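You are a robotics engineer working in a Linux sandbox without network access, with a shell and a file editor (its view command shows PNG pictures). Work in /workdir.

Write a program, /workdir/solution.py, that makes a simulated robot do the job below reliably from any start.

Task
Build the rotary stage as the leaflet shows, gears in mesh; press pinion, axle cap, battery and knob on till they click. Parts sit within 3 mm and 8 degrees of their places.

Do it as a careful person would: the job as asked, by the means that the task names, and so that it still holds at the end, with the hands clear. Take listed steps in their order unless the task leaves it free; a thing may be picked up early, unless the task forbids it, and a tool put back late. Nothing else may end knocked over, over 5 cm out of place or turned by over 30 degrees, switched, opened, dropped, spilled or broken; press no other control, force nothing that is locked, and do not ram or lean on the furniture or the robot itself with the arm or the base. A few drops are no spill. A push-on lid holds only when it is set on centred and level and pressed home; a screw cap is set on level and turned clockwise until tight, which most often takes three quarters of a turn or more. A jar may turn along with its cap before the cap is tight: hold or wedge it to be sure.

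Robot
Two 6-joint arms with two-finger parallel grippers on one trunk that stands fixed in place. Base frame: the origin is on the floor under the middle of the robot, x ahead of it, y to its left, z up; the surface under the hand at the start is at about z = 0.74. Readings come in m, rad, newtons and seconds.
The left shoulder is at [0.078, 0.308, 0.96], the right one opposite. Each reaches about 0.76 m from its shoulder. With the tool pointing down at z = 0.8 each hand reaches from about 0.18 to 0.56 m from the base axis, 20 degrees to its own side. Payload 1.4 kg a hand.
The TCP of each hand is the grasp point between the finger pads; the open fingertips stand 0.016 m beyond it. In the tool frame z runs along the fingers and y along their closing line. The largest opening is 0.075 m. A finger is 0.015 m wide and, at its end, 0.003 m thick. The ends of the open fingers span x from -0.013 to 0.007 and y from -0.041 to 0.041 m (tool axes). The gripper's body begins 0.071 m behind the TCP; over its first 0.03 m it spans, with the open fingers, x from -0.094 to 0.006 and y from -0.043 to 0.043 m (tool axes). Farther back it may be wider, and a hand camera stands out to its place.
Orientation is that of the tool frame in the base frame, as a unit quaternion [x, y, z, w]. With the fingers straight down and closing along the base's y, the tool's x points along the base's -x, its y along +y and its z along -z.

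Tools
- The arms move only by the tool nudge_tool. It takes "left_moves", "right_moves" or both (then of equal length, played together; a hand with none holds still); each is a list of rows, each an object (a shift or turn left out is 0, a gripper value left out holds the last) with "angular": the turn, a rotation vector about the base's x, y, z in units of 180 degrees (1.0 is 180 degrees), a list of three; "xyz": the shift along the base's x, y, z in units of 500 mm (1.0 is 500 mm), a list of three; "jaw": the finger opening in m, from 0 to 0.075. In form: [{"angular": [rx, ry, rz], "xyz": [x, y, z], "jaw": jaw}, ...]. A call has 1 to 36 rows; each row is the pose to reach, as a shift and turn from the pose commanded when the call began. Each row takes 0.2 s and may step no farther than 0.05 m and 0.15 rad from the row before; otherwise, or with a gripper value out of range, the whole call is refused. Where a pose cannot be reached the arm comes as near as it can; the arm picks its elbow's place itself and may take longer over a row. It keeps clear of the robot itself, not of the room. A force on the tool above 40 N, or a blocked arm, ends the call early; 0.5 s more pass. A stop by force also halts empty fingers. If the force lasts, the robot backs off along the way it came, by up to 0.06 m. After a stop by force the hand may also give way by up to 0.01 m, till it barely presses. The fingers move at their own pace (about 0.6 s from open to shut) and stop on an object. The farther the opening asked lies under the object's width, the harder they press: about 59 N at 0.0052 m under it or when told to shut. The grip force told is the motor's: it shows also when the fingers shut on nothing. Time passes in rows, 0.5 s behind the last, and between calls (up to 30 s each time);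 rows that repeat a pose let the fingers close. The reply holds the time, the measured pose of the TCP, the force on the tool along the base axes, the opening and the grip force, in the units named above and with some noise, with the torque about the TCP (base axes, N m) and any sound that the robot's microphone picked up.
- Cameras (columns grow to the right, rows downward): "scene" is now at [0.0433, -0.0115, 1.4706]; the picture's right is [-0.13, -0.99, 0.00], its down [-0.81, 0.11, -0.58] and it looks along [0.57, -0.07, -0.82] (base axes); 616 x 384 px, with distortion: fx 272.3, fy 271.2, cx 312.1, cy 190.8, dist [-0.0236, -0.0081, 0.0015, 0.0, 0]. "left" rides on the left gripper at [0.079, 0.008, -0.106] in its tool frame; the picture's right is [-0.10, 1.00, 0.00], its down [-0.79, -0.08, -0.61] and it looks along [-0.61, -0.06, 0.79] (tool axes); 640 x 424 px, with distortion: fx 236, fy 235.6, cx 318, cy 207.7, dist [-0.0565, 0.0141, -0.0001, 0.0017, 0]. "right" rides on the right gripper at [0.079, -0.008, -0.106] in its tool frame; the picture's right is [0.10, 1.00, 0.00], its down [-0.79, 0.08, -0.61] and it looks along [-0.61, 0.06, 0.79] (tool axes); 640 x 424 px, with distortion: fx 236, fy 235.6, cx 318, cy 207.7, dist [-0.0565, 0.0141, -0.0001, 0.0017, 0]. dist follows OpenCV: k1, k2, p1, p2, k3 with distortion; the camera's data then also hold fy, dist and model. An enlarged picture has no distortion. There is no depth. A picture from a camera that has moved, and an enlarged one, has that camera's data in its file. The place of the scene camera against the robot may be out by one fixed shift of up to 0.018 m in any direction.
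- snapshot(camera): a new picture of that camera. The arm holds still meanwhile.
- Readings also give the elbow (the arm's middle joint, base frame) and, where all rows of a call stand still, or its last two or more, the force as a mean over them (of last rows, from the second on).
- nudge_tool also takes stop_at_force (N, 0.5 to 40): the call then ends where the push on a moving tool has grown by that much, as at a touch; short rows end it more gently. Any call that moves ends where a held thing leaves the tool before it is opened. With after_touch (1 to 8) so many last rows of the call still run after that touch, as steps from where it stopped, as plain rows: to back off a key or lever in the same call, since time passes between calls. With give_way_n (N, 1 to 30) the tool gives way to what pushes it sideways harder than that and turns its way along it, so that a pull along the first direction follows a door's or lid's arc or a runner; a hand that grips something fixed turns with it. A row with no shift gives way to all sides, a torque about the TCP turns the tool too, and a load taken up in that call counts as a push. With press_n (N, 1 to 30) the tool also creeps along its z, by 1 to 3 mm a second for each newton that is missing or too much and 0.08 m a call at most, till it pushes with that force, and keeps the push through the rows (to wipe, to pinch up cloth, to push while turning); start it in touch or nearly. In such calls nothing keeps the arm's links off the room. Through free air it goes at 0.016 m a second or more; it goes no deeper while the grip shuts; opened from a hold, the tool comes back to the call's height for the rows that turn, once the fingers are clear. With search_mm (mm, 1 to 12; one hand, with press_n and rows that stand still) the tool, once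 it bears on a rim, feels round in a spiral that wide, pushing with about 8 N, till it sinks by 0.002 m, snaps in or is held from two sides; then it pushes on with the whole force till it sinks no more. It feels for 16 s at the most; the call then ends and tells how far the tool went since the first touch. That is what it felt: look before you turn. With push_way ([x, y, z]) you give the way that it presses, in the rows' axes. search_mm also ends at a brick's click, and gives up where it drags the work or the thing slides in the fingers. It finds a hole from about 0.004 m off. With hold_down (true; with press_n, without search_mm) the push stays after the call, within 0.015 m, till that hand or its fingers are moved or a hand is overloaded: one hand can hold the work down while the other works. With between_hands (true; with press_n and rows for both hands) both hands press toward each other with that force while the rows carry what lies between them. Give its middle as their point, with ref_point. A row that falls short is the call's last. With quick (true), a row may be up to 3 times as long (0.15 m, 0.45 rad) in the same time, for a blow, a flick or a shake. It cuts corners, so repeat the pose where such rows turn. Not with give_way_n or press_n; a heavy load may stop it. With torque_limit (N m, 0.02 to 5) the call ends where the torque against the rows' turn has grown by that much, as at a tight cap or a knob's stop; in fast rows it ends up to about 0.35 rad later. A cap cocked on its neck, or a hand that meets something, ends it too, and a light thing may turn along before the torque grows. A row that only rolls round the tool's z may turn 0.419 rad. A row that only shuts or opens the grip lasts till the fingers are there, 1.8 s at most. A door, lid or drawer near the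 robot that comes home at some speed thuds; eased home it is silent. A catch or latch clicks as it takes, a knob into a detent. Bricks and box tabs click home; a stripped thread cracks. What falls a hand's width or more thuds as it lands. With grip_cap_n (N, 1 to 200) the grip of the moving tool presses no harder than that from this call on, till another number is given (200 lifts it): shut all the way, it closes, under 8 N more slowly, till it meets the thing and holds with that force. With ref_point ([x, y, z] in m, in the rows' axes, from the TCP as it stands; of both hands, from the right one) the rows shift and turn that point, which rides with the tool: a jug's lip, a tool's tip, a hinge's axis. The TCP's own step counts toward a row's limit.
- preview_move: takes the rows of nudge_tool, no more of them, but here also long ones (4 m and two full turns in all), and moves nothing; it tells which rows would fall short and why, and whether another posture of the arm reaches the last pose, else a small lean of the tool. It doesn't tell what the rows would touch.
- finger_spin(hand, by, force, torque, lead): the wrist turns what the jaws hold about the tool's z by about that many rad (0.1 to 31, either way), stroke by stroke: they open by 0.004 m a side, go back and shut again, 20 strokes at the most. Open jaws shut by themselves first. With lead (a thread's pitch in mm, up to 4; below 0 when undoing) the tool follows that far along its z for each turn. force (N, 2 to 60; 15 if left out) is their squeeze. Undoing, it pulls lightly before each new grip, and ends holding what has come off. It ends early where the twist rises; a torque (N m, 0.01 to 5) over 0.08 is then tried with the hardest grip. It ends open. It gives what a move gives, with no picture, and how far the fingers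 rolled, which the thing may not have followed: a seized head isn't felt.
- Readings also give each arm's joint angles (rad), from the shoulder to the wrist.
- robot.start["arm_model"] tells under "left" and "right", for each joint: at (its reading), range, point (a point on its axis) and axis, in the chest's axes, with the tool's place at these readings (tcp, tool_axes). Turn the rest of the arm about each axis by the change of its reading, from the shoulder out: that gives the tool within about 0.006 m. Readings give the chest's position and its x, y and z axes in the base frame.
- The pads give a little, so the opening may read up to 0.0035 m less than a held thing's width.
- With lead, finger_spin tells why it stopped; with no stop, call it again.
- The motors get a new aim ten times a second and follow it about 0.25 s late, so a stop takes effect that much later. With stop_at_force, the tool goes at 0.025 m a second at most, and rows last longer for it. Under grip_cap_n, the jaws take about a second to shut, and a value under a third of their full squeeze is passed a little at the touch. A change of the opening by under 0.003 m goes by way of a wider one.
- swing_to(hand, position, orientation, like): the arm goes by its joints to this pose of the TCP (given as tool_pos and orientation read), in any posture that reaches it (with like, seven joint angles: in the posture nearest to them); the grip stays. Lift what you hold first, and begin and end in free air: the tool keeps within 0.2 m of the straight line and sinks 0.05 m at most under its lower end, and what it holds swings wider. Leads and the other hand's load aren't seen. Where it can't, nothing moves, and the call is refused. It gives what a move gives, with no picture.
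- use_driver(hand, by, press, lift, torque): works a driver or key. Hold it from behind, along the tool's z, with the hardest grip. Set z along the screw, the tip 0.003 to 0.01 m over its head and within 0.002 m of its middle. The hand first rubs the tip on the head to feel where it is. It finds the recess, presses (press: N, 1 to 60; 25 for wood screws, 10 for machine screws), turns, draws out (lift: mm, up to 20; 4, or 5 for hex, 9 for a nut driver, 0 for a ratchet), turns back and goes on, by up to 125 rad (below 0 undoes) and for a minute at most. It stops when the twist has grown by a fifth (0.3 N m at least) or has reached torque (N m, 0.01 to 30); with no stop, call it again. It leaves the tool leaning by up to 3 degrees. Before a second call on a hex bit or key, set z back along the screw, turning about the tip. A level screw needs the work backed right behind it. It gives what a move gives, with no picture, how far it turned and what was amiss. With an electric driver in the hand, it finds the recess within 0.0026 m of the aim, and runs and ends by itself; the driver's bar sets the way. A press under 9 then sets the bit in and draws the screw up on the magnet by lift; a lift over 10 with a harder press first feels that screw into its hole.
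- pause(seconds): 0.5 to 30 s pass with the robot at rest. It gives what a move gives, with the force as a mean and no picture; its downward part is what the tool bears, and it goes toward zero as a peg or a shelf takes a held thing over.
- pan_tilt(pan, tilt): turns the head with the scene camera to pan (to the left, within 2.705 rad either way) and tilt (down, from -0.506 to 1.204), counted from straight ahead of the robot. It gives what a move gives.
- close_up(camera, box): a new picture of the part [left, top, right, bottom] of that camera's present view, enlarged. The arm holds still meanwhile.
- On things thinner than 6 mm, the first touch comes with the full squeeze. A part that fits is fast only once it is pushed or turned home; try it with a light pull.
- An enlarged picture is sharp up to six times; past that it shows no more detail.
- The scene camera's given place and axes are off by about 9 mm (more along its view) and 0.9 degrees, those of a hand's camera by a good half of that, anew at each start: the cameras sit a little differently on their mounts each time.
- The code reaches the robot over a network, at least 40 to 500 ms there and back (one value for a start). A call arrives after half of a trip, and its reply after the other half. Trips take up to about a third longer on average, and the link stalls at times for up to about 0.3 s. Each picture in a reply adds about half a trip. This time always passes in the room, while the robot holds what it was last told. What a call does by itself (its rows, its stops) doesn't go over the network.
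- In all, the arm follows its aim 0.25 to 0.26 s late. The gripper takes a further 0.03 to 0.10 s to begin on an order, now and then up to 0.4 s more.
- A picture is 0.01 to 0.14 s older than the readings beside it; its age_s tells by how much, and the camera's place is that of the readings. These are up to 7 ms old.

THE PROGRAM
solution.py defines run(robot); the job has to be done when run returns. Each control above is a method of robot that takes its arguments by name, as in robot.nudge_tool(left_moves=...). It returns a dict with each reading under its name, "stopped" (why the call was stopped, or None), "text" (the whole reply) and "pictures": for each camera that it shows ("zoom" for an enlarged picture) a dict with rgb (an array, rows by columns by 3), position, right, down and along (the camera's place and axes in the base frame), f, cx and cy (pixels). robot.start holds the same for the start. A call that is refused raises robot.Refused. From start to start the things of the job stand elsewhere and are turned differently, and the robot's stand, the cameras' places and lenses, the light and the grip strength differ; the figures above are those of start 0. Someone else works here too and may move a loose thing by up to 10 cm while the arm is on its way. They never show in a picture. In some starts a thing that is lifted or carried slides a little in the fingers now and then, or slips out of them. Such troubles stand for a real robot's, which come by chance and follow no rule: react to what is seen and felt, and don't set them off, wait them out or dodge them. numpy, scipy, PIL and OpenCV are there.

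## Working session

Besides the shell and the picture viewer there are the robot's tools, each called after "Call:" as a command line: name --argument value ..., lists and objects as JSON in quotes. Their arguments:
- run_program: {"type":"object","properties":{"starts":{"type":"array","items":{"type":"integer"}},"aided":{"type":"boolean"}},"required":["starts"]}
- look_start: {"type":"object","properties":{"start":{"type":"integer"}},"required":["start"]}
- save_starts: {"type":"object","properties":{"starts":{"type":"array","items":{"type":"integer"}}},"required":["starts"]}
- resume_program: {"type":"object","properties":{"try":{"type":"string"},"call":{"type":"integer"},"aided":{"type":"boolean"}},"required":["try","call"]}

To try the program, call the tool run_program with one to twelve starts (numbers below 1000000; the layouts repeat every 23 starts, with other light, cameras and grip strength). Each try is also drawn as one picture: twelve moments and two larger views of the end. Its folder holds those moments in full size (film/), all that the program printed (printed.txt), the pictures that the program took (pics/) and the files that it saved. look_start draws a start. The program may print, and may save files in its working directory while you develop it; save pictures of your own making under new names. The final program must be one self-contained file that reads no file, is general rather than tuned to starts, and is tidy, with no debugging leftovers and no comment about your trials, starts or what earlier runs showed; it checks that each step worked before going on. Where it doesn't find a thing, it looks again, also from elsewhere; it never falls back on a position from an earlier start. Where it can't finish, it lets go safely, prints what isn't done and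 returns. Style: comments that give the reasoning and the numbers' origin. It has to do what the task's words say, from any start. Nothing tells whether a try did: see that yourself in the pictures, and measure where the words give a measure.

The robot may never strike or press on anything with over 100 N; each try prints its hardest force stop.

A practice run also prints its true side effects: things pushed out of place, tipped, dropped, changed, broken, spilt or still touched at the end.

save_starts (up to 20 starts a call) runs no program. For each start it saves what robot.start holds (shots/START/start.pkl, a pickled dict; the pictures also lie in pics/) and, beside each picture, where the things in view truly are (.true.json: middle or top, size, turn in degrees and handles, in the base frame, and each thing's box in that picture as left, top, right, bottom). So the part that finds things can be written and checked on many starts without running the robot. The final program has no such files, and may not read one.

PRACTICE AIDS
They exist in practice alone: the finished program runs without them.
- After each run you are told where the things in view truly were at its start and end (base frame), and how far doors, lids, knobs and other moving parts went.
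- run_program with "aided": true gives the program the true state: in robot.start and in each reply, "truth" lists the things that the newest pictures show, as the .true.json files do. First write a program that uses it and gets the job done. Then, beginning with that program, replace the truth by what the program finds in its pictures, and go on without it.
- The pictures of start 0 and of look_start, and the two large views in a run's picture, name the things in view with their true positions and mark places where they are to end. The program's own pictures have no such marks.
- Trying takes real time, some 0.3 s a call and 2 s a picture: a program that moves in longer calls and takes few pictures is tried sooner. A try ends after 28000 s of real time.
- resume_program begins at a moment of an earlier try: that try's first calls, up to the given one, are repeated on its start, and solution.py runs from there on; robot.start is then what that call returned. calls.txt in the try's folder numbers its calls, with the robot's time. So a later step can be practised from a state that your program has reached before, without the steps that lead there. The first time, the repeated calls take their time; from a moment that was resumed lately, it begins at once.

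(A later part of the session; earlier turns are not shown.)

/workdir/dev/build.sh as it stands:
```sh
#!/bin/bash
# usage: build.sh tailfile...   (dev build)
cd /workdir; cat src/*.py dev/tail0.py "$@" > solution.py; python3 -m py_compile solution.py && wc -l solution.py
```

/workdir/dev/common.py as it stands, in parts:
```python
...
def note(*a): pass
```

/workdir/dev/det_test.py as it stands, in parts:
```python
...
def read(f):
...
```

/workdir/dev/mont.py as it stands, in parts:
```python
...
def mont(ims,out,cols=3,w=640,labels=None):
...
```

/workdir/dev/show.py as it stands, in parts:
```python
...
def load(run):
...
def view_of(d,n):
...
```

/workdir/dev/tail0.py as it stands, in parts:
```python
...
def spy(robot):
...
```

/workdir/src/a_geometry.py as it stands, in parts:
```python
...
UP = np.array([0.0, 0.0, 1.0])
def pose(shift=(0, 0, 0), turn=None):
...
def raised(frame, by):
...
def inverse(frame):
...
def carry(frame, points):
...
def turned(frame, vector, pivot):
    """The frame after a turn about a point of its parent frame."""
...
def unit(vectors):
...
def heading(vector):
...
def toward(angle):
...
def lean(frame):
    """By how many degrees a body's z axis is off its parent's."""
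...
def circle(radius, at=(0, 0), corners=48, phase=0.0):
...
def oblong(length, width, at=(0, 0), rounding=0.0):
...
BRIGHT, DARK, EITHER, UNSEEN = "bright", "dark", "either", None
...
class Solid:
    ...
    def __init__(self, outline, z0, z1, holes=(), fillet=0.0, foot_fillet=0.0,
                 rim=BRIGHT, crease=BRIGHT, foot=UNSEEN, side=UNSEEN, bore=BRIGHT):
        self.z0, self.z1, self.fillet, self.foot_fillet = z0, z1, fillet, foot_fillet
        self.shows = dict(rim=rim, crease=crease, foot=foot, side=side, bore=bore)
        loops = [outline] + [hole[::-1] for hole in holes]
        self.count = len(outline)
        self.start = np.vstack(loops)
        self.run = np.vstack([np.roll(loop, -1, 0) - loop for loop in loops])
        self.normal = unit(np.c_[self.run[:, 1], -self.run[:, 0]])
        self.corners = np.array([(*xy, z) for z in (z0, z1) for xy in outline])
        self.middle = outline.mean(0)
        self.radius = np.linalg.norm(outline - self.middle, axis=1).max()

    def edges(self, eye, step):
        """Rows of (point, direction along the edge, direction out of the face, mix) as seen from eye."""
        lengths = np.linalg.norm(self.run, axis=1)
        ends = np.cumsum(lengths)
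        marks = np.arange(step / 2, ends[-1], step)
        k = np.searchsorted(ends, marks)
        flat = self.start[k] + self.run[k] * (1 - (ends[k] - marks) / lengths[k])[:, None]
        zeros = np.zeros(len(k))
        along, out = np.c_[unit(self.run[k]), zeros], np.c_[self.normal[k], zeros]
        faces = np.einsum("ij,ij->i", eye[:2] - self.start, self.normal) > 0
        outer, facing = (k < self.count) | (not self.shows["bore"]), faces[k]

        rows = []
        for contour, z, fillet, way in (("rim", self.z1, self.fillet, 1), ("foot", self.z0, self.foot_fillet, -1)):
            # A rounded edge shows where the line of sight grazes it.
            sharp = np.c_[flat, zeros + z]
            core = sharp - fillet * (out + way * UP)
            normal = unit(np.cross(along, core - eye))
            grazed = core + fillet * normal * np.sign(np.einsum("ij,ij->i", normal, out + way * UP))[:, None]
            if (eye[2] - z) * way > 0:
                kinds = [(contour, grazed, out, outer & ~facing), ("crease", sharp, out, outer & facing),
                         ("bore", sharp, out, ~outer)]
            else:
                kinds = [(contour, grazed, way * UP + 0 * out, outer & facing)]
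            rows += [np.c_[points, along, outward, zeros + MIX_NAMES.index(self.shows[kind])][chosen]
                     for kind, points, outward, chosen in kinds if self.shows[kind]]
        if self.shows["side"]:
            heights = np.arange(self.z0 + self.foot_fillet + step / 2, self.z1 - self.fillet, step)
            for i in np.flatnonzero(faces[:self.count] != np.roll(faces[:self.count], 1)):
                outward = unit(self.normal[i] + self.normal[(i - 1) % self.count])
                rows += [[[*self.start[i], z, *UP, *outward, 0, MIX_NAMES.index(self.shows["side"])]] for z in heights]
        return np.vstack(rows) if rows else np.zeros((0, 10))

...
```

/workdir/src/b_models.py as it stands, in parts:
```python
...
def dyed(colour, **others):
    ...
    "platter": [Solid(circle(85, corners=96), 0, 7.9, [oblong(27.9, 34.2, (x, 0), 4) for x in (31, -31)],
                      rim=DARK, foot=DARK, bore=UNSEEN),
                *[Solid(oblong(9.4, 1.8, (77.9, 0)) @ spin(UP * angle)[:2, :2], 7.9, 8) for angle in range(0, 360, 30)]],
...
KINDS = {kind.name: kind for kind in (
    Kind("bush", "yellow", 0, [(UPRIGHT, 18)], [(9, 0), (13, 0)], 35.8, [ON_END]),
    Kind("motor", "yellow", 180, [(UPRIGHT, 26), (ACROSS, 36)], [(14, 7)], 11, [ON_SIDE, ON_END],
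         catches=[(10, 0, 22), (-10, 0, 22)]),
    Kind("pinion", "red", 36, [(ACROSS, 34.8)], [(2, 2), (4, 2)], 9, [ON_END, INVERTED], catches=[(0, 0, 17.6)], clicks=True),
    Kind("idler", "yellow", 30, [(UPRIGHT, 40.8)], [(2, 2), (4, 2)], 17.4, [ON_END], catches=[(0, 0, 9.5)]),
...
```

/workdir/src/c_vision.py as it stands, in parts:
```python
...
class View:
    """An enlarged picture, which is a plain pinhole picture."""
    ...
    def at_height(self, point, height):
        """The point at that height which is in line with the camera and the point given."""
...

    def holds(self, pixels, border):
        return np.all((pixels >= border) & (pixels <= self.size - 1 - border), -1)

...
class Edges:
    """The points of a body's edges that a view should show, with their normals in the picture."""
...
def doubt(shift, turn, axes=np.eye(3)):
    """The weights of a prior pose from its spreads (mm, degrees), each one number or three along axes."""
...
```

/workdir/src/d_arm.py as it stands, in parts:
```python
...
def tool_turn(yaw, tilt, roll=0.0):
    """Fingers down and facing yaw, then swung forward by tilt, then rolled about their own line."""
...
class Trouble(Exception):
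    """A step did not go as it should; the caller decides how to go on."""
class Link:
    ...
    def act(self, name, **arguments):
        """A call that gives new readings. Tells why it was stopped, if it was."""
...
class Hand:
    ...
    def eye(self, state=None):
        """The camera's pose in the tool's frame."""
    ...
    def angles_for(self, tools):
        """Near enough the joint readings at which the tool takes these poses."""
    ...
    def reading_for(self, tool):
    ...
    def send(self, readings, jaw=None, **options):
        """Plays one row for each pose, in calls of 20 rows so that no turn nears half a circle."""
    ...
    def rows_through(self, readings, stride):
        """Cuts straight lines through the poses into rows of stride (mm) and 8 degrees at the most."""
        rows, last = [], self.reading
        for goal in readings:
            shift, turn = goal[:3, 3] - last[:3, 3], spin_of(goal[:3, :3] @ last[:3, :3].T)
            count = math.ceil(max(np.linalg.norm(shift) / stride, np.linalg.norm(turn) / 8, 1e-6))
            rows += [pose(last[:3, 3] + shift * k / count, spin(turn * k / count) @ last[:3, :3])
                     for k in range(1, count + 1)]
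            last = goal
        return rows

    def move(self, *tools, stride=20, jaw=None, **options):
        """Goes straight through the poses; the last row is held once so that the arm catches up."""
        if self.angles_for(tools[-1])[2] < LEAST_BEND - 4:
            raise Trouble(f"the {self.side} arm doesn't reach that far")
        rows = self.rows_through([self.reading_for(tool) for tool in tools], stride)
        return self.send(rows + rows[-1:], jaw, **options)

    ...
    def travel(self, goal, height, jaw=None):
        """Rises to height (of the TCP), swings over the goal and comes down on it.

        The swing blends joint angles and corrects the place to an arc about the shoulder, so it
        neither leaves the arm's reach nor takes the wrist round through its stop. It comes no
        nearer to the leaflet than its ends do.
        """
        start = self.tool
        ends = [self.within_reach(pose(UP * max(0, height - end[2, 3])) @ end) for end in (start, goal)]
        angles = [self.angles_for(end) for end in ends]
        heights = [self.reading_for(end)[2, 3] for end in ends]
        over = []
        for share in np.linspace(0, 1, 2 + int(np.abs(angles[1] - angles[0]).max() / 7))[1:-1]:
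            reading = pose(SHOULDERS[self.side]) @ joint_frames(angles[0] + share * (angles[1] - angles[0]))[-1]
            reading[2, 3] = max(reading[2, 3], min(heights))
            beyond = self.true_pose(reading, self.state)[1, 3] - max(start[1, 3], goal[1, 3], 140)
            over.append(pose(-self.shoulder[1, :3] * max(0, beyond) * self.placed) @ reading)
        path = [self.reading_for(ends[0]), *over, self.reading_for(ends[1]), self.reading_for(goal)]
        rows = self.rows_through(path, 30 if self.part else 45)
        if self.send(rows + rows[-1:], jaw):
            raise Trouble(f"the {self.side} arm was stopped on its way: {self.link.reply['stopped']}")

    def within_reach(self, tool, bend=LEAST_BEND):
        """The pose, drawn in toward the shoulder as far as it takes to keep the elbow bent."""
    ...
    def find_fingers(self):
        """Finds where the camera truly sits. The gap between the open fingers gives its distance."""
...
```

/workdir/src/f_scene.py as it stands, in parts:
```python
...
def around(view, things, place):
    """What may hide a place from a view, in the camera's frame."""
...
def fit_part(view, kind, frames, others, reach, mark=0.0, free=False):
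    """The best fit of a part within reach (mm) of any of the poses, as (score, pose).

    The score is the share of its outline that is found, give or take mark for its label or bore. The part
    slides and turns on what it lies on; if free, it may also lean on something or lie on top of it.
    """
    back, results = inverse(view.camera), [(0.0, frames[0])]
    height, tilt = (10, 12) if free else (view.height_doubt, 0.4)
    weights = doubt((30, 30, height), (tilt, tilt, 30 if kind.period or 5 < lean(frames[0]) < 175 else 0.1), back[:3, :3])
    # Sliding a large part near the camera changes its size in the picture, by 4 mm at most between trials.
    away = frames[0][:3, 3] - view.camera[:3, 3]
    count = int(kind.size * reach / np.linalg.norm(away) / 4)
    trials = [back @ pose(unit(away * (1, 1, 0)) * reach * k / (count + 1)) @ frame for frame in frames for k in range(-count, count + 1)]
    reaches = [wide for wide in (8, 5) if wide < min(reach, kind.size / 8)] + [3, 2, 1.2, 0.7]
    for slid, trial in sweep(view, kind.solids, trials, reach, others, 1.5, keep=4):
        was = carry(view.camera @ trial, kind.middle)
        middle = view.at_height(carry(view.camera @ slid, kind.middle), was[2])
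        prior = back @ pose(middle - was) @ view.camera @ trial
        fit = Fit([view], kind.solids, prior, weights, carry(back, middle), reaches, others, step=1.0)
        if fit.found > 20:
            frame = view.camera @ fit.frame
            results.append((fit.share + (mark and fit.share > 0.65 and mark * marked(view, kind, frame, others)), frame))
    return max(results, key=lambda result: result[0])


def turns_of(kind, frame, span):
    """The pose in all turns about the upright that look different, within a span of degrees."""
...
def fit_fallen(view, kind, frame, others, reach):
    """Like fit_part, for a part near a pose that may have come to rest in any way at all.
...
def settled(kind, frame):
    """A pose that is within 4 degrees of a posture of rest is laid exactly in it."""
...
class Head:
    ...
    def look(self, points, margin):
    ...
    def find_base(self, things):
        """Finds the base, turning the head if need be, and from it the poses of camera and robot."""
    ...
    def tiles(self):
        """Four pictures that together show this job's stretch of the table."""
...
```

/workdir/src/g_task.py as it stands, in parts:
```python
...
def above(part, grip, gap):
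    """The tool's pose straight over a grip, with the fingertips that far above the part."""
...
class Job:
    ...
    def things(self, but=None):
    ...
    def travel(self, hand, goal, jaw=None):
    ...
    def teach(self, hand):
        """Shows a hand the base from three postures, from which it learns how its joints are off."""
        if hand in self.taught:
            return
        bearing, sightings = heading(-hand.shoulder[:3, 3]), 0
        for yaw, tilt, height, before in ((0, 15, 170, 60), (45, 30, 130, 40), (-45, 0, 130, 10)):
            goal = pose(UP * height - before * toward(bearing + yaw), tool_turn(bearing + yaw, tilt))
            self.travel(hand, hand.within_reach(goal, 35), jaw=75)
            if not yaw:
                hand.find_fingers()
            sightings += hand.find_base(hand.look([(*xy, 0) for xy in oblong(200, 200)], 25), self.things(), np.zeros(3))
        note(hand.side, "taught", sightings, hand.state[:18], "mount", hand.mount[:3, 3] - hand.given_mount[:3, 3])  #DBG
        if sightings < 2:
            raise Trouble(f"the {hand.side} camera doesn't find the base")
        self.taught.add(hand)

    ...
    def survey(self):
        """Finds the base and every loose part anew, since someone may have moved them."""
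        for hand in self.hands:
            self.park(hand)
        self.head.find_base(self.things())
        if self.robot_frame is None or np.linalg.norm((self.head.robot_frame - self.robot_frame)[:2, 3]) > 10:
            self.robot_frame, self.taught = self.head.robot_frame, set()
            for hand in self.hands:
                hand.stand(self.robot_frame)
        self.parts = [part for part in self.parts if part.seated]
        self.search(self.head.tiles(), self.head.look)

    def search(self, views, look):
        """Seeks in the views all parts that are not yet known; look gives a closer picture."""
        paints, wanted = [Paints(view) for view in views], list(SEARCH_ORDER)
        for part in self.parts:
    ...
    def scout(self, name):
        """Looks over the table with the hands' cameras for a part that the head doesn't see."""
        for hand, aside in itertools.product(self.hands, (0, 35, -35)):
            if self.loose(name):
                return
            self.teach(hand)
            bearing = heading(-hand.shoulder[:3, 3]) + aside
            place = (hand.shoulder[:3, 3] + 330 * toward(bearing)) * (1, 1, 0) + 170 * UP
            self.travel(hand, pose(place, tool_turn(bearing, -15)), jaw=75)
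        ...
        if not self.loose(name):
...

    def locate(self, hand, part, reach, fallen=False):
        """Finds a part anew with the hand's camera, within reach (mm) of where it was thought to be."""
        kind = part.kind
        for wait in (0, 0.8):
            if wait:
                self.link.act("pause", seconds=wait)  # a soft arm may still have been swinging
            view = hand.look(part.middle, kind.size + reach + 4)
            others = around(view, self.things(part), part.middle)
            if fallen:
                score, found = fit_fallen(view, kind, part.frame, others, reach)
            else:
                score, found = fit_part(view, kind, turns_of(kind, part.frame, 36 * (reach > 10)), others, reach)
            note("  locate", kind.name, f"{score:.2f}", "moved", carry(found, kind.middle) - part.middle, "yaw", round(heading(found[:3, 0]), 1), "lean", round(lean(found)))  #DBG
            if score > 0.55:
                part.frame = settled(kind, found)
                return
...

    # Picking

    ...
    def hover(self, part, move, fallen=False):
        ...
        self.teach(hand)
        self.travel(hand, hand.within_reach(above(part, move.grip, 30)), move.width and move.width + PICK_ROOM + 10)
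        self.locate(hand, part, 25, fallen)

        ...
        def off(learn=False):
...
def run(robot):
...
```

View /workdir/pics/m1.png

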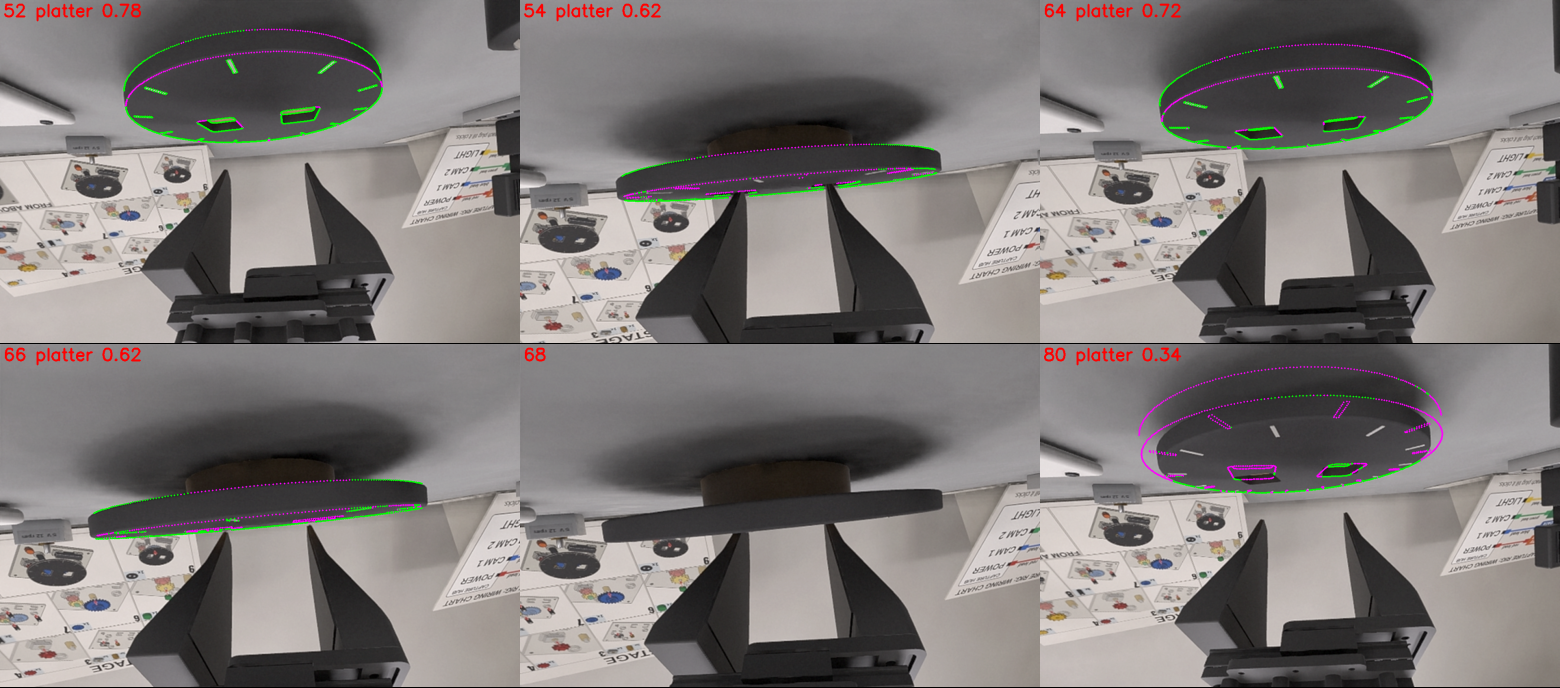

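View /workdir/pics/m.png

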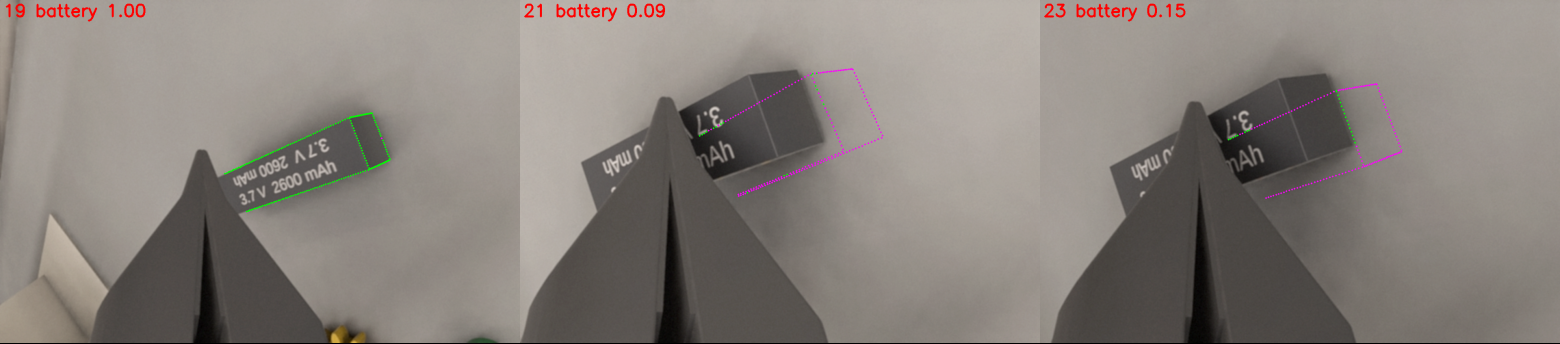

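```bash
cd /workdir/dev; cat t16.py; python3 t16.py 016_start74 right 17 18 | cut -c1-170 | tail -32; sed -n 15,24p ../runs/016_start74/calls.txt; python3 - <<'E'
import pickle,numpy as np
L=pickle.load(open('/workdir/runs/016_start74/log.pkl','rb'))['log']
for n in range(16,25):
    name,k,r=L[n]
    if r.get('pictures'): p=r['pictures']['zoom'];print(n,name,np.round(p['position'],4),np.round(p['along'],3),p.get('age_s'))
    else: print(n,name,r['t'],r['right_tool_pos'],np.round(np.degrees(r['right_joint angles']),1),r['right_ft_force'])
E
```

```text
from show import *
np.set_printoptions(precision=1)
d,L=load(sys.argv[1]);s=sys.argv[2]
def rd(r): return pose(1000*np.array(r[s+'_tool_pos']),Rotation.from_quat(r[s+'_orientation']).as_matrix())
last=None
for n,(name,k,r) in enumerate(L['log']):
    if str(n) in sys.argv[3:]:
        print(n,'from',last[:3,3],joint_angles(pose(np.negative(SHOULDERS[s]))@last))
        for row in k[s+'_moves'][-5:]:
            g=pose(last[:3,3]+500*np.array(row['xyz']),spin(180*np.array(row['angular']))@last[:3,:3]);print('    row',g[:3,3],joint_angles(pose(np.negative(SHOULDERS[s]))@g))
        print('   got',rd(r)[:3,3],np.degrees(r[s+'_joint angles']),r[s+'_ft_force'],r[s+'_wrist_torque'],'t',r['t'],{a:b for a,b in r.items() if not a.startswith(('left_','right_','chest','head','truth','pict','t'))})
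    if s+'_tool_pos' in r: last=rd(r)
17 from [409.4 -44.7 883.9] [ 32.4  54.   34.8  95.7   0.7 -36.6]
    row [ 666.6 -198.6  827.1] [13.5 69.5 21.5 61.5 -1.  64.9]
    row [ 682.7 -211.3  827.1] [12.2 70.5 20.8 59.  -1.1 71.7]
    row [ 698.2 -224.2  827.1] [10.9 71.6 20.3 56.4 -1.2 78.4]
    row [ 713.  -237.1  827.1] [ 9.7 72.6 19.9 53.6 -1.4 85.2]
    row [ 726.9 -250.2  827.1] [ 8.4 73.7 19.6 50.7 -1.5 92. ]
   got [ 727.1 -249.4  828.2] [  8.4  73.1   0.   34.3  36.3  91.  -91.6] [3.4, 0.0, -0.3] [0.01, 0.06, 0.03] t 36.8 {'stopped': None, "right joints allow a turn about th
18 from [ 727.1 -249.4  828.2] [ 8.3 73.2 20.5 50.  -0.9 91.6]
    row [ 740.2 -262.5  828.2] [ 7.1 74.4 19.9 47.2 -1.  98.4]
    row [ 753.6 -275.9  828.2] [  5.7  76.2  18.4  44.8  -0.9 105.3]
    row [ 757.1 -275.8  792. ] [  5.7  81.6  15.8  42.1  -0.9 105.4]
    row [ 757.1 -275.8  792. ] [  5.7  81.6  15.8  42.1  -0.9 105.4]
   got [ 754.7 -276.   786.9] [   5.7   82.7    0.    27.6   30.2   91.1 -105.1] [8.5, 1.1, -1.7] [0.04, 0.06, -0.02] t 38.2 {'stopped': None, "right joints allow a turn 
15 31.4 s nudge_tool
16 31.5 s close_up
17 36.8 s nudge_tool
18 38.2 s nudge_tool
19 38.2 s close_up
20 40.1 s nudge_tool
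21 40.1 s close_up
22 41.5 s pause
23 41.6 s close_up
24 46.3 s nudge_tool
16 close_up [ 0.3369 -0.0442  0.9956] [ 0.553 -0.01  -0.833] 0.044
17 nudge_tool 36.8 [0.7271, -0.2494, 0.8282] [  8.4  73.1   0.   34.3  36.3  91.  -91.6] [3.4, 0.0, -0.3]
18 nudge_tool 38.2 [0.7547, -0.276, 0.7869] [   5.7   82.7    0.    27.6   30.2   91.1 -105.1] [8.5, 1.1, -1.7]
19 close_up [ 0.7152 -0.3541  0.8883] [ 0.288  0.59  -0.754] 0.027
20 nudge_tool 40.1 [0.7647, -0.2769, 0.7623] [   6.    84.4    0.    33.9   16.8   93.  -105.6] [-7.7, -1.8, 3.4]
21 close_up [ 0.7141 -0.3523  0.8593] [ 0.358  0.57  -0.739] 0.047
22 pause 41.5 [0.7626, -0.2771, 0.7606] [   6.    84.4    0.    33.7   17.7   93.  -105.6] [-8.5, -1.5, 3.9]
23 close_up [ 0.7138 -0.3526  0.8594] [ 0.354  0.569 -0.742] 0.043
24 nudge_tool 46.3 [0.4888, -0.5511, 0.9163] [-27.   38.4   0.   69.   51.   89.1 -46. ] [3.7, -1.6, 0.9]
```

```bash
cd /workdir; cat > dev/tail_stale.py <<'E'
def _run(robot):
    robot=spy(robot);job=Job(robot);job.survey();hand=job.hands[1];job.teach(hand)
    bearing=heading(-hand.shoulder[:3,3])
    def shot():
        v=hand.look([(*xy,0) for xy in oblong(200,200)],25);was=v.camera.copy()
        st,sp=hand.state.copy(),hand.spread.copy();ok=hand.find_base(v,job.things(),np.zeros(3),learn=False)
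        return (v.camera@inverse(hand.eye()))[:3,3],(was@inverse(hand.eye()))[:3,3],ok
    for bend,roll in ((70,0),(70,100),(17,0)):
        for stride,holds in ((45,1),(45,3),(10,1)):
            g=pose(UP*110-40*toward(bearing),tool_turn(bearing,25,roll))
            if bend<20: g=hand.within_reach(pose(UP*110+200*toward(bearing),tool_turn(bearing,-15,roll)),bend)
            hand.move(hand.within_reach(raised(g,42),15));job.link.act('pause',seconds=0.6)
            rows=hand.rows_through([hand.reading_for(g)],stride);hand.send(rows+rows[-1:]*holds)
            a,ra,oa=shot();job.link.act('pause',seconds=1);b,rb,ob=shot()
            note(bend,roll,stride,holds,'seen',a-b,'read',ra-rb,oa,ob,hand.angles_for(g))
E
dev/build.sh dev/tail_stale.py
```

```text
1864 solution.py
```

Call:
run_program --starts '[74]' --aided true

```text
start 74: the program ran to its end; ended at 86 s after 71 calls; force stops 0; side effects: none; picture: runs/017_start74/film.png
truly, at the start (base frame, m): roller post middle [0.433, 0.255, 0.764], turned 151.0 degrees; roller post middle [0.436, 0.399, 0.764], turned 91.0 degrees; roller post middle [0.389, 0.183, 0.764], turned -22.0 degrees; brass bush middle [0.393, 0.299, 0.752], turned 139.0 degrees; gear motor middle [0.348, -0.08, 0.756], turned 18.0 degrees; yellow idler gear middle [0.669, -0.199, 0.745], turned -54.0 degrees; blue drive gear middle [0.5, -0.316, 0.752], turned 162.0 degrees; stage platter middle [0.585, 0.275, 0.759], turned -77.0 degrees; red pinion middle [0.397, -0.16, 0.749], turned -106.0 degrees; axle cap middle [0.642, -0.253, 0.746], turned -75.0 degrees; stage battery middle [0.747, -0.264, 0.752], turned 60.0 degrees; speed knob middle [0.587, -0.166, 0.748], turned 141.0 degrees; stage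 base middle [0.518, 0.045, 0.767], turned -90.0 degrees; platter rest middle [0.585, 0.275, 0.75], turned -87.0 degrees; beech test block middle [0.413, -0.695, 0.757], turned -85.0 degrees; bouillon box middle [0.513, -0.695, 0.756], turned -96.0 degrees
truly, at the end (base frame, m): roller post middle [0.433, 0.255, 0.764], turned 151.0 degrees; roller post middle [0.436, 0.399, 0.764], turned 91.0 degrees; roller post middle [0.389, 0.183, 0.764], turned -22.0 degrees; brass bush middle [0.393, 0.299, 0.752], turned 139.0 degrees; gear motor middle [0.348, -0.08, 0.756], turned 18.0 degrees; yellow idler gear middle [0.669, -0.199, 0.745], turned -54.0 degrees; blue drive gear middle [0.5, -0.316, 0.752], turned 162.0 degrees; stage platter middle [0.585, 0.275, 0.759], turned -77.0 degrees; red pinion middle [0.397, -0.16, 0.749], turned -106.0 degrees; axle cap middle [0.642, -0.253, 0.746], turned -75.0 degrees; stage battery middle [0.747, -0.264, 0.752], turned 60.0 degrees; speed knob middle [0.587, -0.166, 0.748], turned 141.0 degrees; stage base middle [0.518, 0.045, 0.767], turned -90.0 degrees; platter rest middle [0.585, 0.275, 0.75], turned -87.0 degrees
```

```bash
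cd /workdir; grep -v "survey" runs/017_start74/notes.txt | cut -c1-200
```

```text
[4] base [0.47, 0.46, 0.48, 0.98]
[16] right taught 3 [  0.4 -31.5  -1.7   0.4  -1.1  -1.4  -2.9  -0.3  -2.6   0.    0.1   0.    0.1   0.    0.   -0.4  -0.1   0. ] mount [-6.2 -0.7 -1.7]
[22] 70 0 45 1 seen [ 4.1 -5.3 -7.5] read [ 0.8 -1.  -1.3] True True [35.5 56.8 34.9 68.   1.2  4.5]
[28] 70 0 45 3 seen [ 0.1 -0.1  0. ] read [ 0.  -0.1 -0. ] True True [35.5 56.8 34.9 68.   1.2  4.5]
[34] 70 0 10 1 seen [ 0.  -0.1  0. ] read [ 0.  -0.1 -0. ] True True [35.5 56.8 34.9 68.   1.2  4.5]
[40] 70 100 45 1 seen [0.  0.1 0.1] read [-0.   0.   0.2] True True [ 30.1  45.   61.4  53.5   3.5 -90.6]
[46] 70 100 45 3 seen [-0.1  0.1  0.2] read [-0.   0.   0.2] True True [ 30.1  45.   61.4  53.5   3.5 -90.6]
[52] 70 100 10 1 seen [-0.   0.1  0.2] read [-0.   0.1  0.1] True True [ 30.1  45.   61.4  53.5   3.5 -90.6]
[53]    !! nudge_tool right hand out of reach, approached as far as the arm can: row 9 (row 9: joint 4 at its end (1 is at the shoulder); short by 0.007 m and 0.105 rad)
[55]    !! nudge_tool right hand out of reach, approached as far as the arm can: row 1 (row 1: joint 4 at its end (1 is at the shoulder); short by 0.031 m and 0.122 rad)
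[58] 17 0 45 1 seen [ 0.1  0.1 -0.1] read [ 0.1  0.  -0. ] True True [ 36.   77.2   0.  117.8  -0.5   1.8]
[59]    !! nudge_tool right hand out of reach, approached as far as the arm can: row 1 (row 1: joint 4 at its end (1 is at the shoulder); short by 0.008 m and 0.105 rad)
[61]    !! nudge_tool right hand out of reach, approached as far as the arm can: row 1 (row 1: joint 4 at its end (1 is at the shoulder); short by 0.031 m and 0.122 rad)
[64] 17 0 45 3 seen [ 0.1  0.  -0.1] read [ 0.1  0.1 -0.1] True True [ 36.   77.2   0.  117.8  -0.5   1.8]
[65]    !! nudge_tool right hand out of reach, approached as far as the arm can: row 1 (row 1: joint 4 at its end (1 is at the shoulder); short by 0.005 m and 0.07 rad)
[67]    !! nudge_tool right hand out of reach, approached as far as the arm can: row 1 (row 1: joint 4 at its end (1 is at the shoulder); short by 0.009 m and 0.035 rad)
[71] 17 0 10 1 seen [ 0.1 -0.  -0.1] read [ 0.  -0.  -0.1] True True [ 36.   77.2   0.  117.8  -0.5   1.8]
```

```bash
cd /workdir; python3 - <<'E'
def sub(p,a,b,n=1):
    s=open(p).read();assert s.count(a)>=1,(p,a);open(p,'w').write(s.replace(a,b) if n==0 else s.replace(a,b,n))
p='src/d_arm.py'
sub(p,'''        """Cuts straight lines through the poses into rows of stride (mm) and 8 degrees at the most."""''',
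'''        """Cuts straight lines through the poses into rows of stride (mm) and 8 degrees at the most.

        The last row is held while the arm catches up and stops swinging: 0.2 s, and 0.8 s at full speed.
        """''')
sub(p,'''            last = goal
        return rows
''','''            last = goal
        return rows + rows[-1:] * (1 + stride // 15)
''')
sub(p,'''        """Goes straight through the poses; the last row is held once so that the arm catches up."""''','''        """Goes straight through the poses. Tells why it was stopped, if it was."""''')
sub(p,'''        rows = self.rows_through([self.reading_for(tool) for tool in tools], stride)
        return self.send(rows + rows[-1:], jaw, **options)''','''        return self.send(self.rows_through([self.reading_for(tool) for tool in tools], stride), jaw, **options)''')
sub(p,'''        rows = self.rows_through(path, 30 if self.part else 45)
        if self.send(rows + rows[-1:], jaw):''','''        if self.send(self.rows_through(path, 30 if self.part else 45), jaw):''')
p='src/g_task.py';s=open(p).read()
old=s[s.index('    def locate(self'):s.index('    # Picking')]
new='''    def locate(self, hand, part, reach, fallen=False):
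        """Finds a part anew with the hand's camera, within reach (mm) of where it was thought to be."""
        kind = part.kind
        view = hand.look(part.middle, kind.size + reach + 4)
        others = around(view, self.things(part), part.middle)
        if fallen:
            score, found = fit_fallen(view, kind, part.frame, others, reach)
        else:
            score, found = fit_part(view, kind, turns_of(kind, part.frame, 36 * (reach > 10)), others, reach)
        note("  locate", kind.name, f"{score:.2f}", "moved", carry(found, kind.middle) - part.middle, "yaw", round(heading(found[:3, 0]), 1), "lean", round(lean(found)))  #DBG
        if score < 0.55:
            raise Trouble(f"the {hand.side} camera doesn't show the {kind.name} where it was")
        part.frame = settled(kind, found)

'''
open(p,'w').write(s.replace(old,new))
sub(p,'''        """Shows a hand the base from three postures, from which it learns how its joints are off."""''','''        """Shows a hand the base from four postures, from which it learns how its joints are off."""''')
sub(p,"((0, 15, 170, 60), (45, 30, 130, 40), (-45, 0, 130, 10))","((0, 15, 170, 60), (45, 30, 130, 40), (-10, 45, 130, 120), (-45, 0, 130, 10))")
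sub(p,"            if not yaw:\n                hand.find_fingers()","            if not yaw:\n                hand.find_fingers()")
sub(p,'''            self.teach(hand)
            bearing = heading(-hand.shoulder[:3, 3]) + aside''','''            bearing = heading(-hand.shoulder[:3, 3]) + aside''')
sub(p,'''        self.teach(hand)
        self.travel(hand, hand.within_reach(above(''','''        self.travel(hand, hand.within_reach(above(''')
sub(p,'''        self.search(self.head.tiles(), self.head.look)
''','''        self.search(self.head.tiles(), self.head.look)
        for hand in self.hands:
            if hand not in self.taught:
                self.teach(hand)
''')
sub(p,'''        if hand in self.taught:
            return
        bearing, sightings''','''        bearing, sightings''')
p='src/b_models.py'
sub(p,"rim=DARK, foot=DARK, bore=UNSEEN),","rim=DARK, crease=UNSEEN, foot=DARK, bore=UNSEEN),")
p='src/a_geometry.py'
sub(p,'''            if (eye[2] - z) * way > 0:
                kinds = [(contour, grazed, out, outer & ~facing), ("crease", sharp, out, outer & facing),
                         ("bore", sharp, out, ~outer)]
            else:
                kinds = [(contour, grazed, way * UP + 0 * out, outer & facing)]
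''','''            if (eye[2] - z) * way > 0:
                kinds = [(contour, grazed, out, outer & ~facing & (steep | bulky)),
                         ("crease", sharp, out, outer & facing & steep), ("bore", sharp, out, ~outer & steep)]
            else:
                kinds = [(contour, grazed, way * UP + 0 * out, outer & facing & (steep | bulky))]
''')
sub(p,'''        rows = []
        for contour, z, fillet, way in''','''        # On a face seen at under 8 degrees, holes and print blur into its outline.
        steep = abs(eye[2] - self.z1) > 0.14 * np.linalg.norm(eye[:2] - flat, axis=1)
        rows, bulky = [], (k < self.count) & (self.z1 - self.z0 > 1)
        for contour, z, fillet, way in''')
p='src/c_vision.py'
sub(p,'''    def holds(self''','''    def likeliest(self, point, guess, spreads):
        """Of the points in line with the camera and the one given, that nearest to a guess with these spreads."""
        ray = (point - self.camera[:3, 3]) / spreads
        return self.camera[:3, 3] + ray * spreads * (ray @ ((guess - self.camera[:3, 3]) / spreads)) / (ray @ ray)

    def holds(self''')
p='src/f_scene.py'
sub(p,'''    weights = doubt((30, 30, height), (tilt, tilt, 30 if kind.period or 5 < lean(frames[0]) < 175 else 0.1), back[:3, :3])''',
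'''    weights = doubt((30, 30, height), (tilt, tilt, 10 if kind.period or 5 < lean(frames[0]) < 175 else 0.1), back[:3, :3])''')
sub(p,'''        middle = view.at_height(carry(view.camera @ slid, kind.middle), was[2])''','''        middle = view.likeliest(carry(view.camera @ slid, kind.middle), was, np.r_[[reach / (count + 1)] * 2, view.height_doubt])''')
E
grep -n "at_height" src/*.py | cut -c1-160
cat > dev/t19.py <<'E'
"""re-fit logged locates: t19.py RUN kind reach calls..."""
from show import *
d,L=load(sys.argv[1]);kind=KINDS[sys.argv[2]];reach=float(sys.argv[3])
ims=[]
for n in map(int,sys.argv[5:]):
    v=View(view_of(d,n));v.camera=L['cams'][n]
    ref=[f for f in L['fits'] if f['n']==int(sys.argv[4]) and f['kind']==kind.name];ref=max(ref,key=lambda f:f['share']);frame=settled(kind,L['cams'][int(sys.argv[4])]@ref['frame'])
    score,found=fit_part(v,kind,turns_of(kind,frame,36*(reach>10)),[],reach)
    print(n,round(score,2),found[:3,3]-frame[:3,3],round(heading(found[:3,0]),1),round(lean(found),1))
E
cd dev; python3 t19.py 016_start69 platter 7 52 54; python3 t19.py 016_start69 platter 7 64 66 68;  python3 t19.py 016_start69 platter 25 24 ; python3 t19.py 016_start69 platter 25 58 52 64 80 82
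```

```text
src/c_vision.py:22:    def at_height(self, point, height):
src/f_scene.py:67:        return self.view.at_height(carry(self.view.camera, self.view.rays(pixel)), height)
src/f_scene.py:136:        return pose(view.at_height(middle, inner[2]) - inner) @ posture
54 0.84 [-0.19  3.68  3.57] 14.7 0.5
66 0.9 [-0.3   1.63 -0.08] 9.9 0.7
68 0.83 [ 2.94  2.96 -0.48] 24.0 0.8Traceback (most recent call last):
  File "/workdir/dev/t19.py", line 7, in <module>
    ref=[f for f in L['fits'] if f['n']==int(sys.argv[4]) and f['kind']==kind.name];ref=max(ref,key=lambda f:f['share']);frame=settled(kind,L['cams'][int(sys.argv[4])]@ref['frame'])
                                                                                        ~~~^^^^^^^^^^^^^^^^^^^^^^^^^^^^^
ValueError: max() iterable argument is empty
```

```bash
cd /workdir; python3 - <<'E'
def sub(p,a,b,n=1):
    s=open(p).read();assert s.count(a)>=1,(p,a);open(p,'w').write(s.replace(a,b) if n==0 else s.replace(a,b,n))
p='src/a_geometry.py'
sub(p,'''        self.radius = np.linalg.norm(outline - self.middle, axis=1).max()
''','''        radii = np.linalg.norm(outline - self.middle, axis=1)
        self.radius, self.round = radii.max(), self.count > 12 and np.ptp(radii) < 1e-6
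''')
sub(p,'''        along, out = np.c_[unit(self.run[k]), zeros], np.c_[self.normal[k], zeros]
''','''        # A circle's edge is taken as smooth, or its corners would seem to tell how it is turned.
        out = np.c_[np.where((self.round & (k < self.count))[:, None], unit(flat - self.middle), self.normal[k]), zeros]
        along = np.c_[-out[:, 1], out[:, 0], zeros]
''')
sub(p,"0.14 * np.linalg.norm(eye[:2] - flat, axis=1)","0.14 * np.maximum(np.linalg.norm(eye[:2] - flat, axis=1), math.hypot(*eye[:2]))")
E
cd dev; python3 t19.py 016_start69 platter 7 52 54; python3 t19.py 016_start69 platter 7 64 66 68;  python3 t19.py 016_start69 platter 25 64 52 80 82; python3 t19.py 016_start79 platter 7 59 59 61 63; grep -n "fit\b" det_test.py | head -3; sed -n 1,30p det_test.py
```

```text
54 0.83 [-0.19  3.66  3.57] 17.9 0.5
66 0.69 [-1.55 -3.36  0.1 ] 23.2 0.8
68 0.83 [ 2.97  3.1  -0.46] 18.2 0.8
52 0.87 [-0.07  7.3  -2.34] 18.0 1.1
80 0.77 [0.97 0.18 0.09] 18.1 0.7
82 0.77 [1.05 0.18 0.16] 18.1 0.8
59 0.78 [ 0.    0.02 -0.03] 9.0 0.4
61 0.83 [1.8  2.62 0.26] 9.1 0.4
63 0.74 [2.75 1.12 0.4 ] 3.4 0.4
from show import *
import time
def read(f):
    j=json.load(open(f[:-4]+'.json'));j['rgb']=cv2.imread(f)[...,::-1].copy();return View(j)
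def views(s):
    V=[read(f) for f in s['files']]
    for v in V: v.camera=s['cam'];v.height_doubt=.7
    return V
S=pickle.load(open('surveys.pkl','rb'))
if __name__=='__main__':
  for s in S[int(sys.argv[1])::int(sys.argv[2])]:
    t0=time.time();P=[Paints(v) for v in views(s)];things=[];out=[]
    for name in SEARCH_ORDER:
        k=KINDS[name];g=spot(k,P,things)
        if g is None: out.append(name+' MISSING');continue
        things.append((k.solids,g));e=min([np.linalg.norm((g[:3,3]-c)[:2]) for n,c,y in s['truth'] if n==name],default=-1)
        if e>4 or e<0: out.append(f'{name} {e:.0f}')
    print(s['name'],f'{time.time()-t0:.0f}s',out,'ghosts',[n for n in KINDS if spot(KINDS[n],P,things) is not None],flush=True)
```

```bash
cd /workdir/dev; cat >> t19.py <<'E'
    e=Edges(v,kind.solids,inverse(v.camera)@found,step=.7);im=cv2.resize((255*(v.rgb[...,::-1]/255)**.7).astype(np.uint8),None,fx=2,fy=2,interpolation=cv2.INTER_CUBIC)
    for p in e.pixels: cv2.circle(im,tuple(np.round((p+.5)*2-.5).astype(int)),1,(0,255,0),-1)
    print('eye',inverse(inverse(v.camera)@found)[:3,3]);ims.append(im)
mont(ims,'/workdir/pics/m.png',1,1280)
E
python3 t19.py 016_start79 platter 7 59 63
```

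```text
63 0.74 [2.75 1.12 0.4 ] 3.4 0.4
eye [   7.26 -149.65   13.97]
```

View /workdir/pics/m.png

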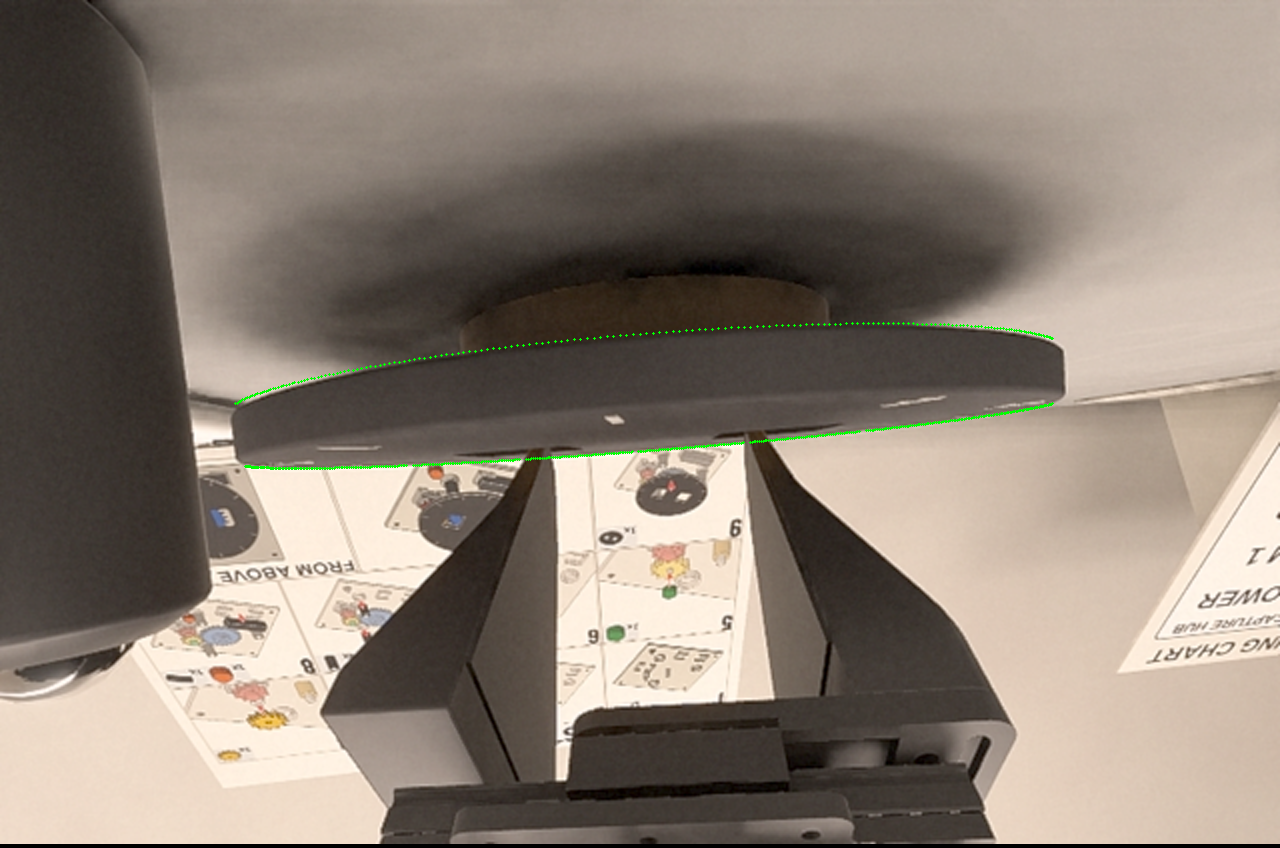

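```bash
cd /workdir; python3 - <<'E'
def sub(p,a,b,n=1):
    s=open(p).read();assert s.count(a)>=1,(p,a);open(p,'w').write(s.replace(a,b) if n==0 else s.replace(a,b,n))
sub('src/b_models.py',"rim=DARK, crease=UNSEEN, foot=DARK, bore=UNSEEN),","**dyed(DARK, crease=UNSEEN, bore=UNSEEN)),")
sub('src/f_scene.py',"(tilt, tilt, 10 if kind.period or 5 < lean(frames[0]) < 175 else 0.1)","(tilt, tilt, yaw if kind.period or 5 < lean(frames[0]) < 175 else 0.1)")
sub('src/f_scene.py',"    height, tilt = (10, 12) if free else (view.height_doubt, 0.4)\n","    height, tilt = (10, 12) if free else (view.height_doubt, 0.4)\n    yaw = 15 if len(frames) > 1 else 1.5  # a single pose is one whose turn is known\n")
E
cd dev; python3 t19.py 016_start69 platter 7 52 54; python3 t19.py 016_start69 platter 7 64 66 68;  python3 t19.py 016_start69 platter 25 64 52 80 82; python3 t19.py 016_start79 platter 7 59 59 61 63
```

```text
54 0.81 [-0.16  3.66  3.57] 18.0 0.5
eye [ -15.82 -158.13   15.23]
66 0.91 [-0.08  1.06 -0.02] 18.2 0.8
eye [ -15.9  -147.76   11.92]
68 0.85 [ 2.15  2.5  -0.29] 17.7 0.7
eye [ -15.06 -146.53    5.25]
52 0.87 [-0.07  7.26 -2.32] 18.0 1.1
eye [ -17.55 -154.87   52.65]
80 0.77 [0.97 0.14 0.1 ] 18.1 0.7
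eye [ -15.06 -153.51   40.92]
82 0.77 [1.05 0.15 0.17] 18.1 0.8
eye [ -15.1  -153.49   40.86]
59 0.78 [ 0.   -0.02 -0.02] 9.0 0.4
eye [  -7.9  -157.68   48.42]
61 0.8 [1.8  2.59 0.27] 9.0 0.4
eye [  -9.64 -153.65   21.46]
63 0.86 [2.37 1.93 0.4 ] 10.4 0.5
eye [ -10.95 -150.29   13.78]
```

```bash
cd /workdir; cat > dev/summ.py <<'E'
"""summ.py RUNPREFIX : anomalies of a batch"""
import sys,glob,re
for d in sorted(glob.glob(f'/workdir/runs/{sys.argv[1]}*')):
    try: L=open(d+'/notes.txt').read().split('\n')
    except FileNotFoundError: continue
    print('==',d.split('/')[-1],L[-2].split(']')[0]+']',open(d+'/printed.txt').read().strip().split('\n')[-1][:100])
    ats=0;last=''
    def flush():
        if ats>6: print('     ',last,'sights',ats)
    for l in L:
        m=re.match(r'\[\d+\] (\w+) (left|right) tilt (\d+) width (\S+) cost (\S+)',l)
        if m:
            flush();ats=0;last=m.group(0)
            if m.group(4)=='0' or float(m.group(5))>3.5: print('  ',l[:150])
        elif '   at ' in l or ']   at' in l: ats+=1
        sc=re.search(r'(locate \w+|load|inspect \w+|base) (\d\.\d\d)',l)
        if 'TROUBLE' in l or 'Traceback' in l or 'Error' in l or 'not found' in l or ('!!' in l and 'snap' not in l) or 'UNSEEN' in l or 'FINAL' in l or (sc and float(sc.group(2))<0.62): print('  ',l[:190])
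    flush()
E
grep -n "foot_top_z\|'tilt'" dev/*.py | head -3; python3 - <<'E'
import pickle
L=pickle.load(open('/workdir/runs/012_start55/log.pkl','rb'))['log']
print([r['truth'] for n,k,r in L if r.get('pictures') and 'truth' in r][-1][:14])
E
dev/build.sh
```

```text
dev/an6b.py:43:    print(S['chest position'],T['stage base']['centre'],T['stage base']['foot_top_z'],T['stage base']['yaw'],T['stage base']['tilt'])
dev/an6d.py:22:            print('   ',w,last[h+'_ft_force'][2],round(f.share,2),'tip z',carry(tb,[(4,0,15.8),(-6.5,0,15.8)])[:,2],'tilt',lean(tb))
dev/t15.py:9:    print(n,'tool',tool[:3,3],'tilt',round(180-lean(tool)),'nearest',round(D.min(),1),'solid',i,BASE[i].middle,BASE[i].z1,'local',G[j],'world',P[j])
[{'name': 'roller post', 'centre': [0.283, -0.113, 0.764], 'size': [0.02, 0.02, 0.048], 'yaw': -118.0, 'tilt': 0, 'foot_top_z': [0.74, 0.788]}, {'name': 'roller post', 'centre': [0.338, 0.327, 0.764], 'size': [0.02, 0.02, 0.048], 'yaw': -143.0, 'tilt': 0, 'foot_top_z': [0.74, 0.788]}, {'name': 'roller post', 'centre': [0.582, -0.201, 0.764], 'size': [0.02, 0.02, 0.048], 'yaw': 73.0, 'tilt': 0, 'foot_top_z': [0.74, 0.788]}, {'name': 'brass bush', 'centre': [0.468, -0.055, 0.764], 'size': [0.018, 0.018, 0.024], 'yaw': -121.0, 'tilt': 0, 'foot_top_z': [0.752, 0.776]}, {'name': 'gear motor', 'centre': [0.413, -0.216, 0.756], 'size': [0.036, 0.026, 0.033], 'yaw': 98.0, 'tilt': 0, 'foot_top_z': [0.74, 0.773]}, {'name': 'yellow idler gear', 'centre': [0.346, -0.292, 0.745], 'size': [0.04, 0.04, 0.01], 'yaw': 116.0, 'tilt': 0, 'foot_top_z': [0.74, 0.75]}, {'name': 'blue drive gear', 'centre': [0.64, -0.292, 0.752], 'size': [0.077, 0.077, 0.024], 'yaw': 174.0, 'tilt': 0, 'foot_top_z': [0.74, 0.764]}, {'name': 'stage platter', 'centre': [0.529, 0.219, 0.759], 'size':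 [0.17, 0.17, 0.017], 'yaw': -102.0, 'tilt': 0, 'foot_top_z': [0.751, 0.768]}, {'name': 'red pinion', 'centre': [0.517, -0.204, 0.749], 'size': [0.035, 0.035, 0.018], 'yaw': 64.0, 'tilt': 0, 'foot_top_z': [0.74, 0.758]}, {'name': 'axle cap', 'centre': [0.382, 0.131, 0.746], 'size': [0.016, 0.016, 0.012], 'yaw': -28.0, 'tilt': 0, 'foot_top_z': [0.74, 0.752]}, {'name': 'stage battery', 'centre': [0.327, -0.384, 0.752], 'size': [0.075, 0.021, 0.024], 'yaw': -57.0, 'tilt': 0, 'foot_top_z': [0.74, 0.764]}, {'name': 'speed knob', 'centre': [0.462, -0.275, 0.748], 'size': [0.021, 0.021, 0.017], 'yaw': 119.0, 'tilt': 0, 'foot_top_z': [0.74, 0.757]}, {'name': 'stage base', 'centre': [0.468, -0.055, 0.767], 'size': [0.2, 0.2, 0.054], 'yaw': -90.0, 'tilt': 0, 'foot_top_z': [0.74, 0.794]}, {'name': 'rotary stage leaflet', 'centre': [0.777, 0.014, 0.873], 'size': [0.42, 0.193, 0.265], 'yaw': -85.0, 'tilt': 0, 'foot_top_z': [0.74, 1.005]}]
1856 solution.py
```

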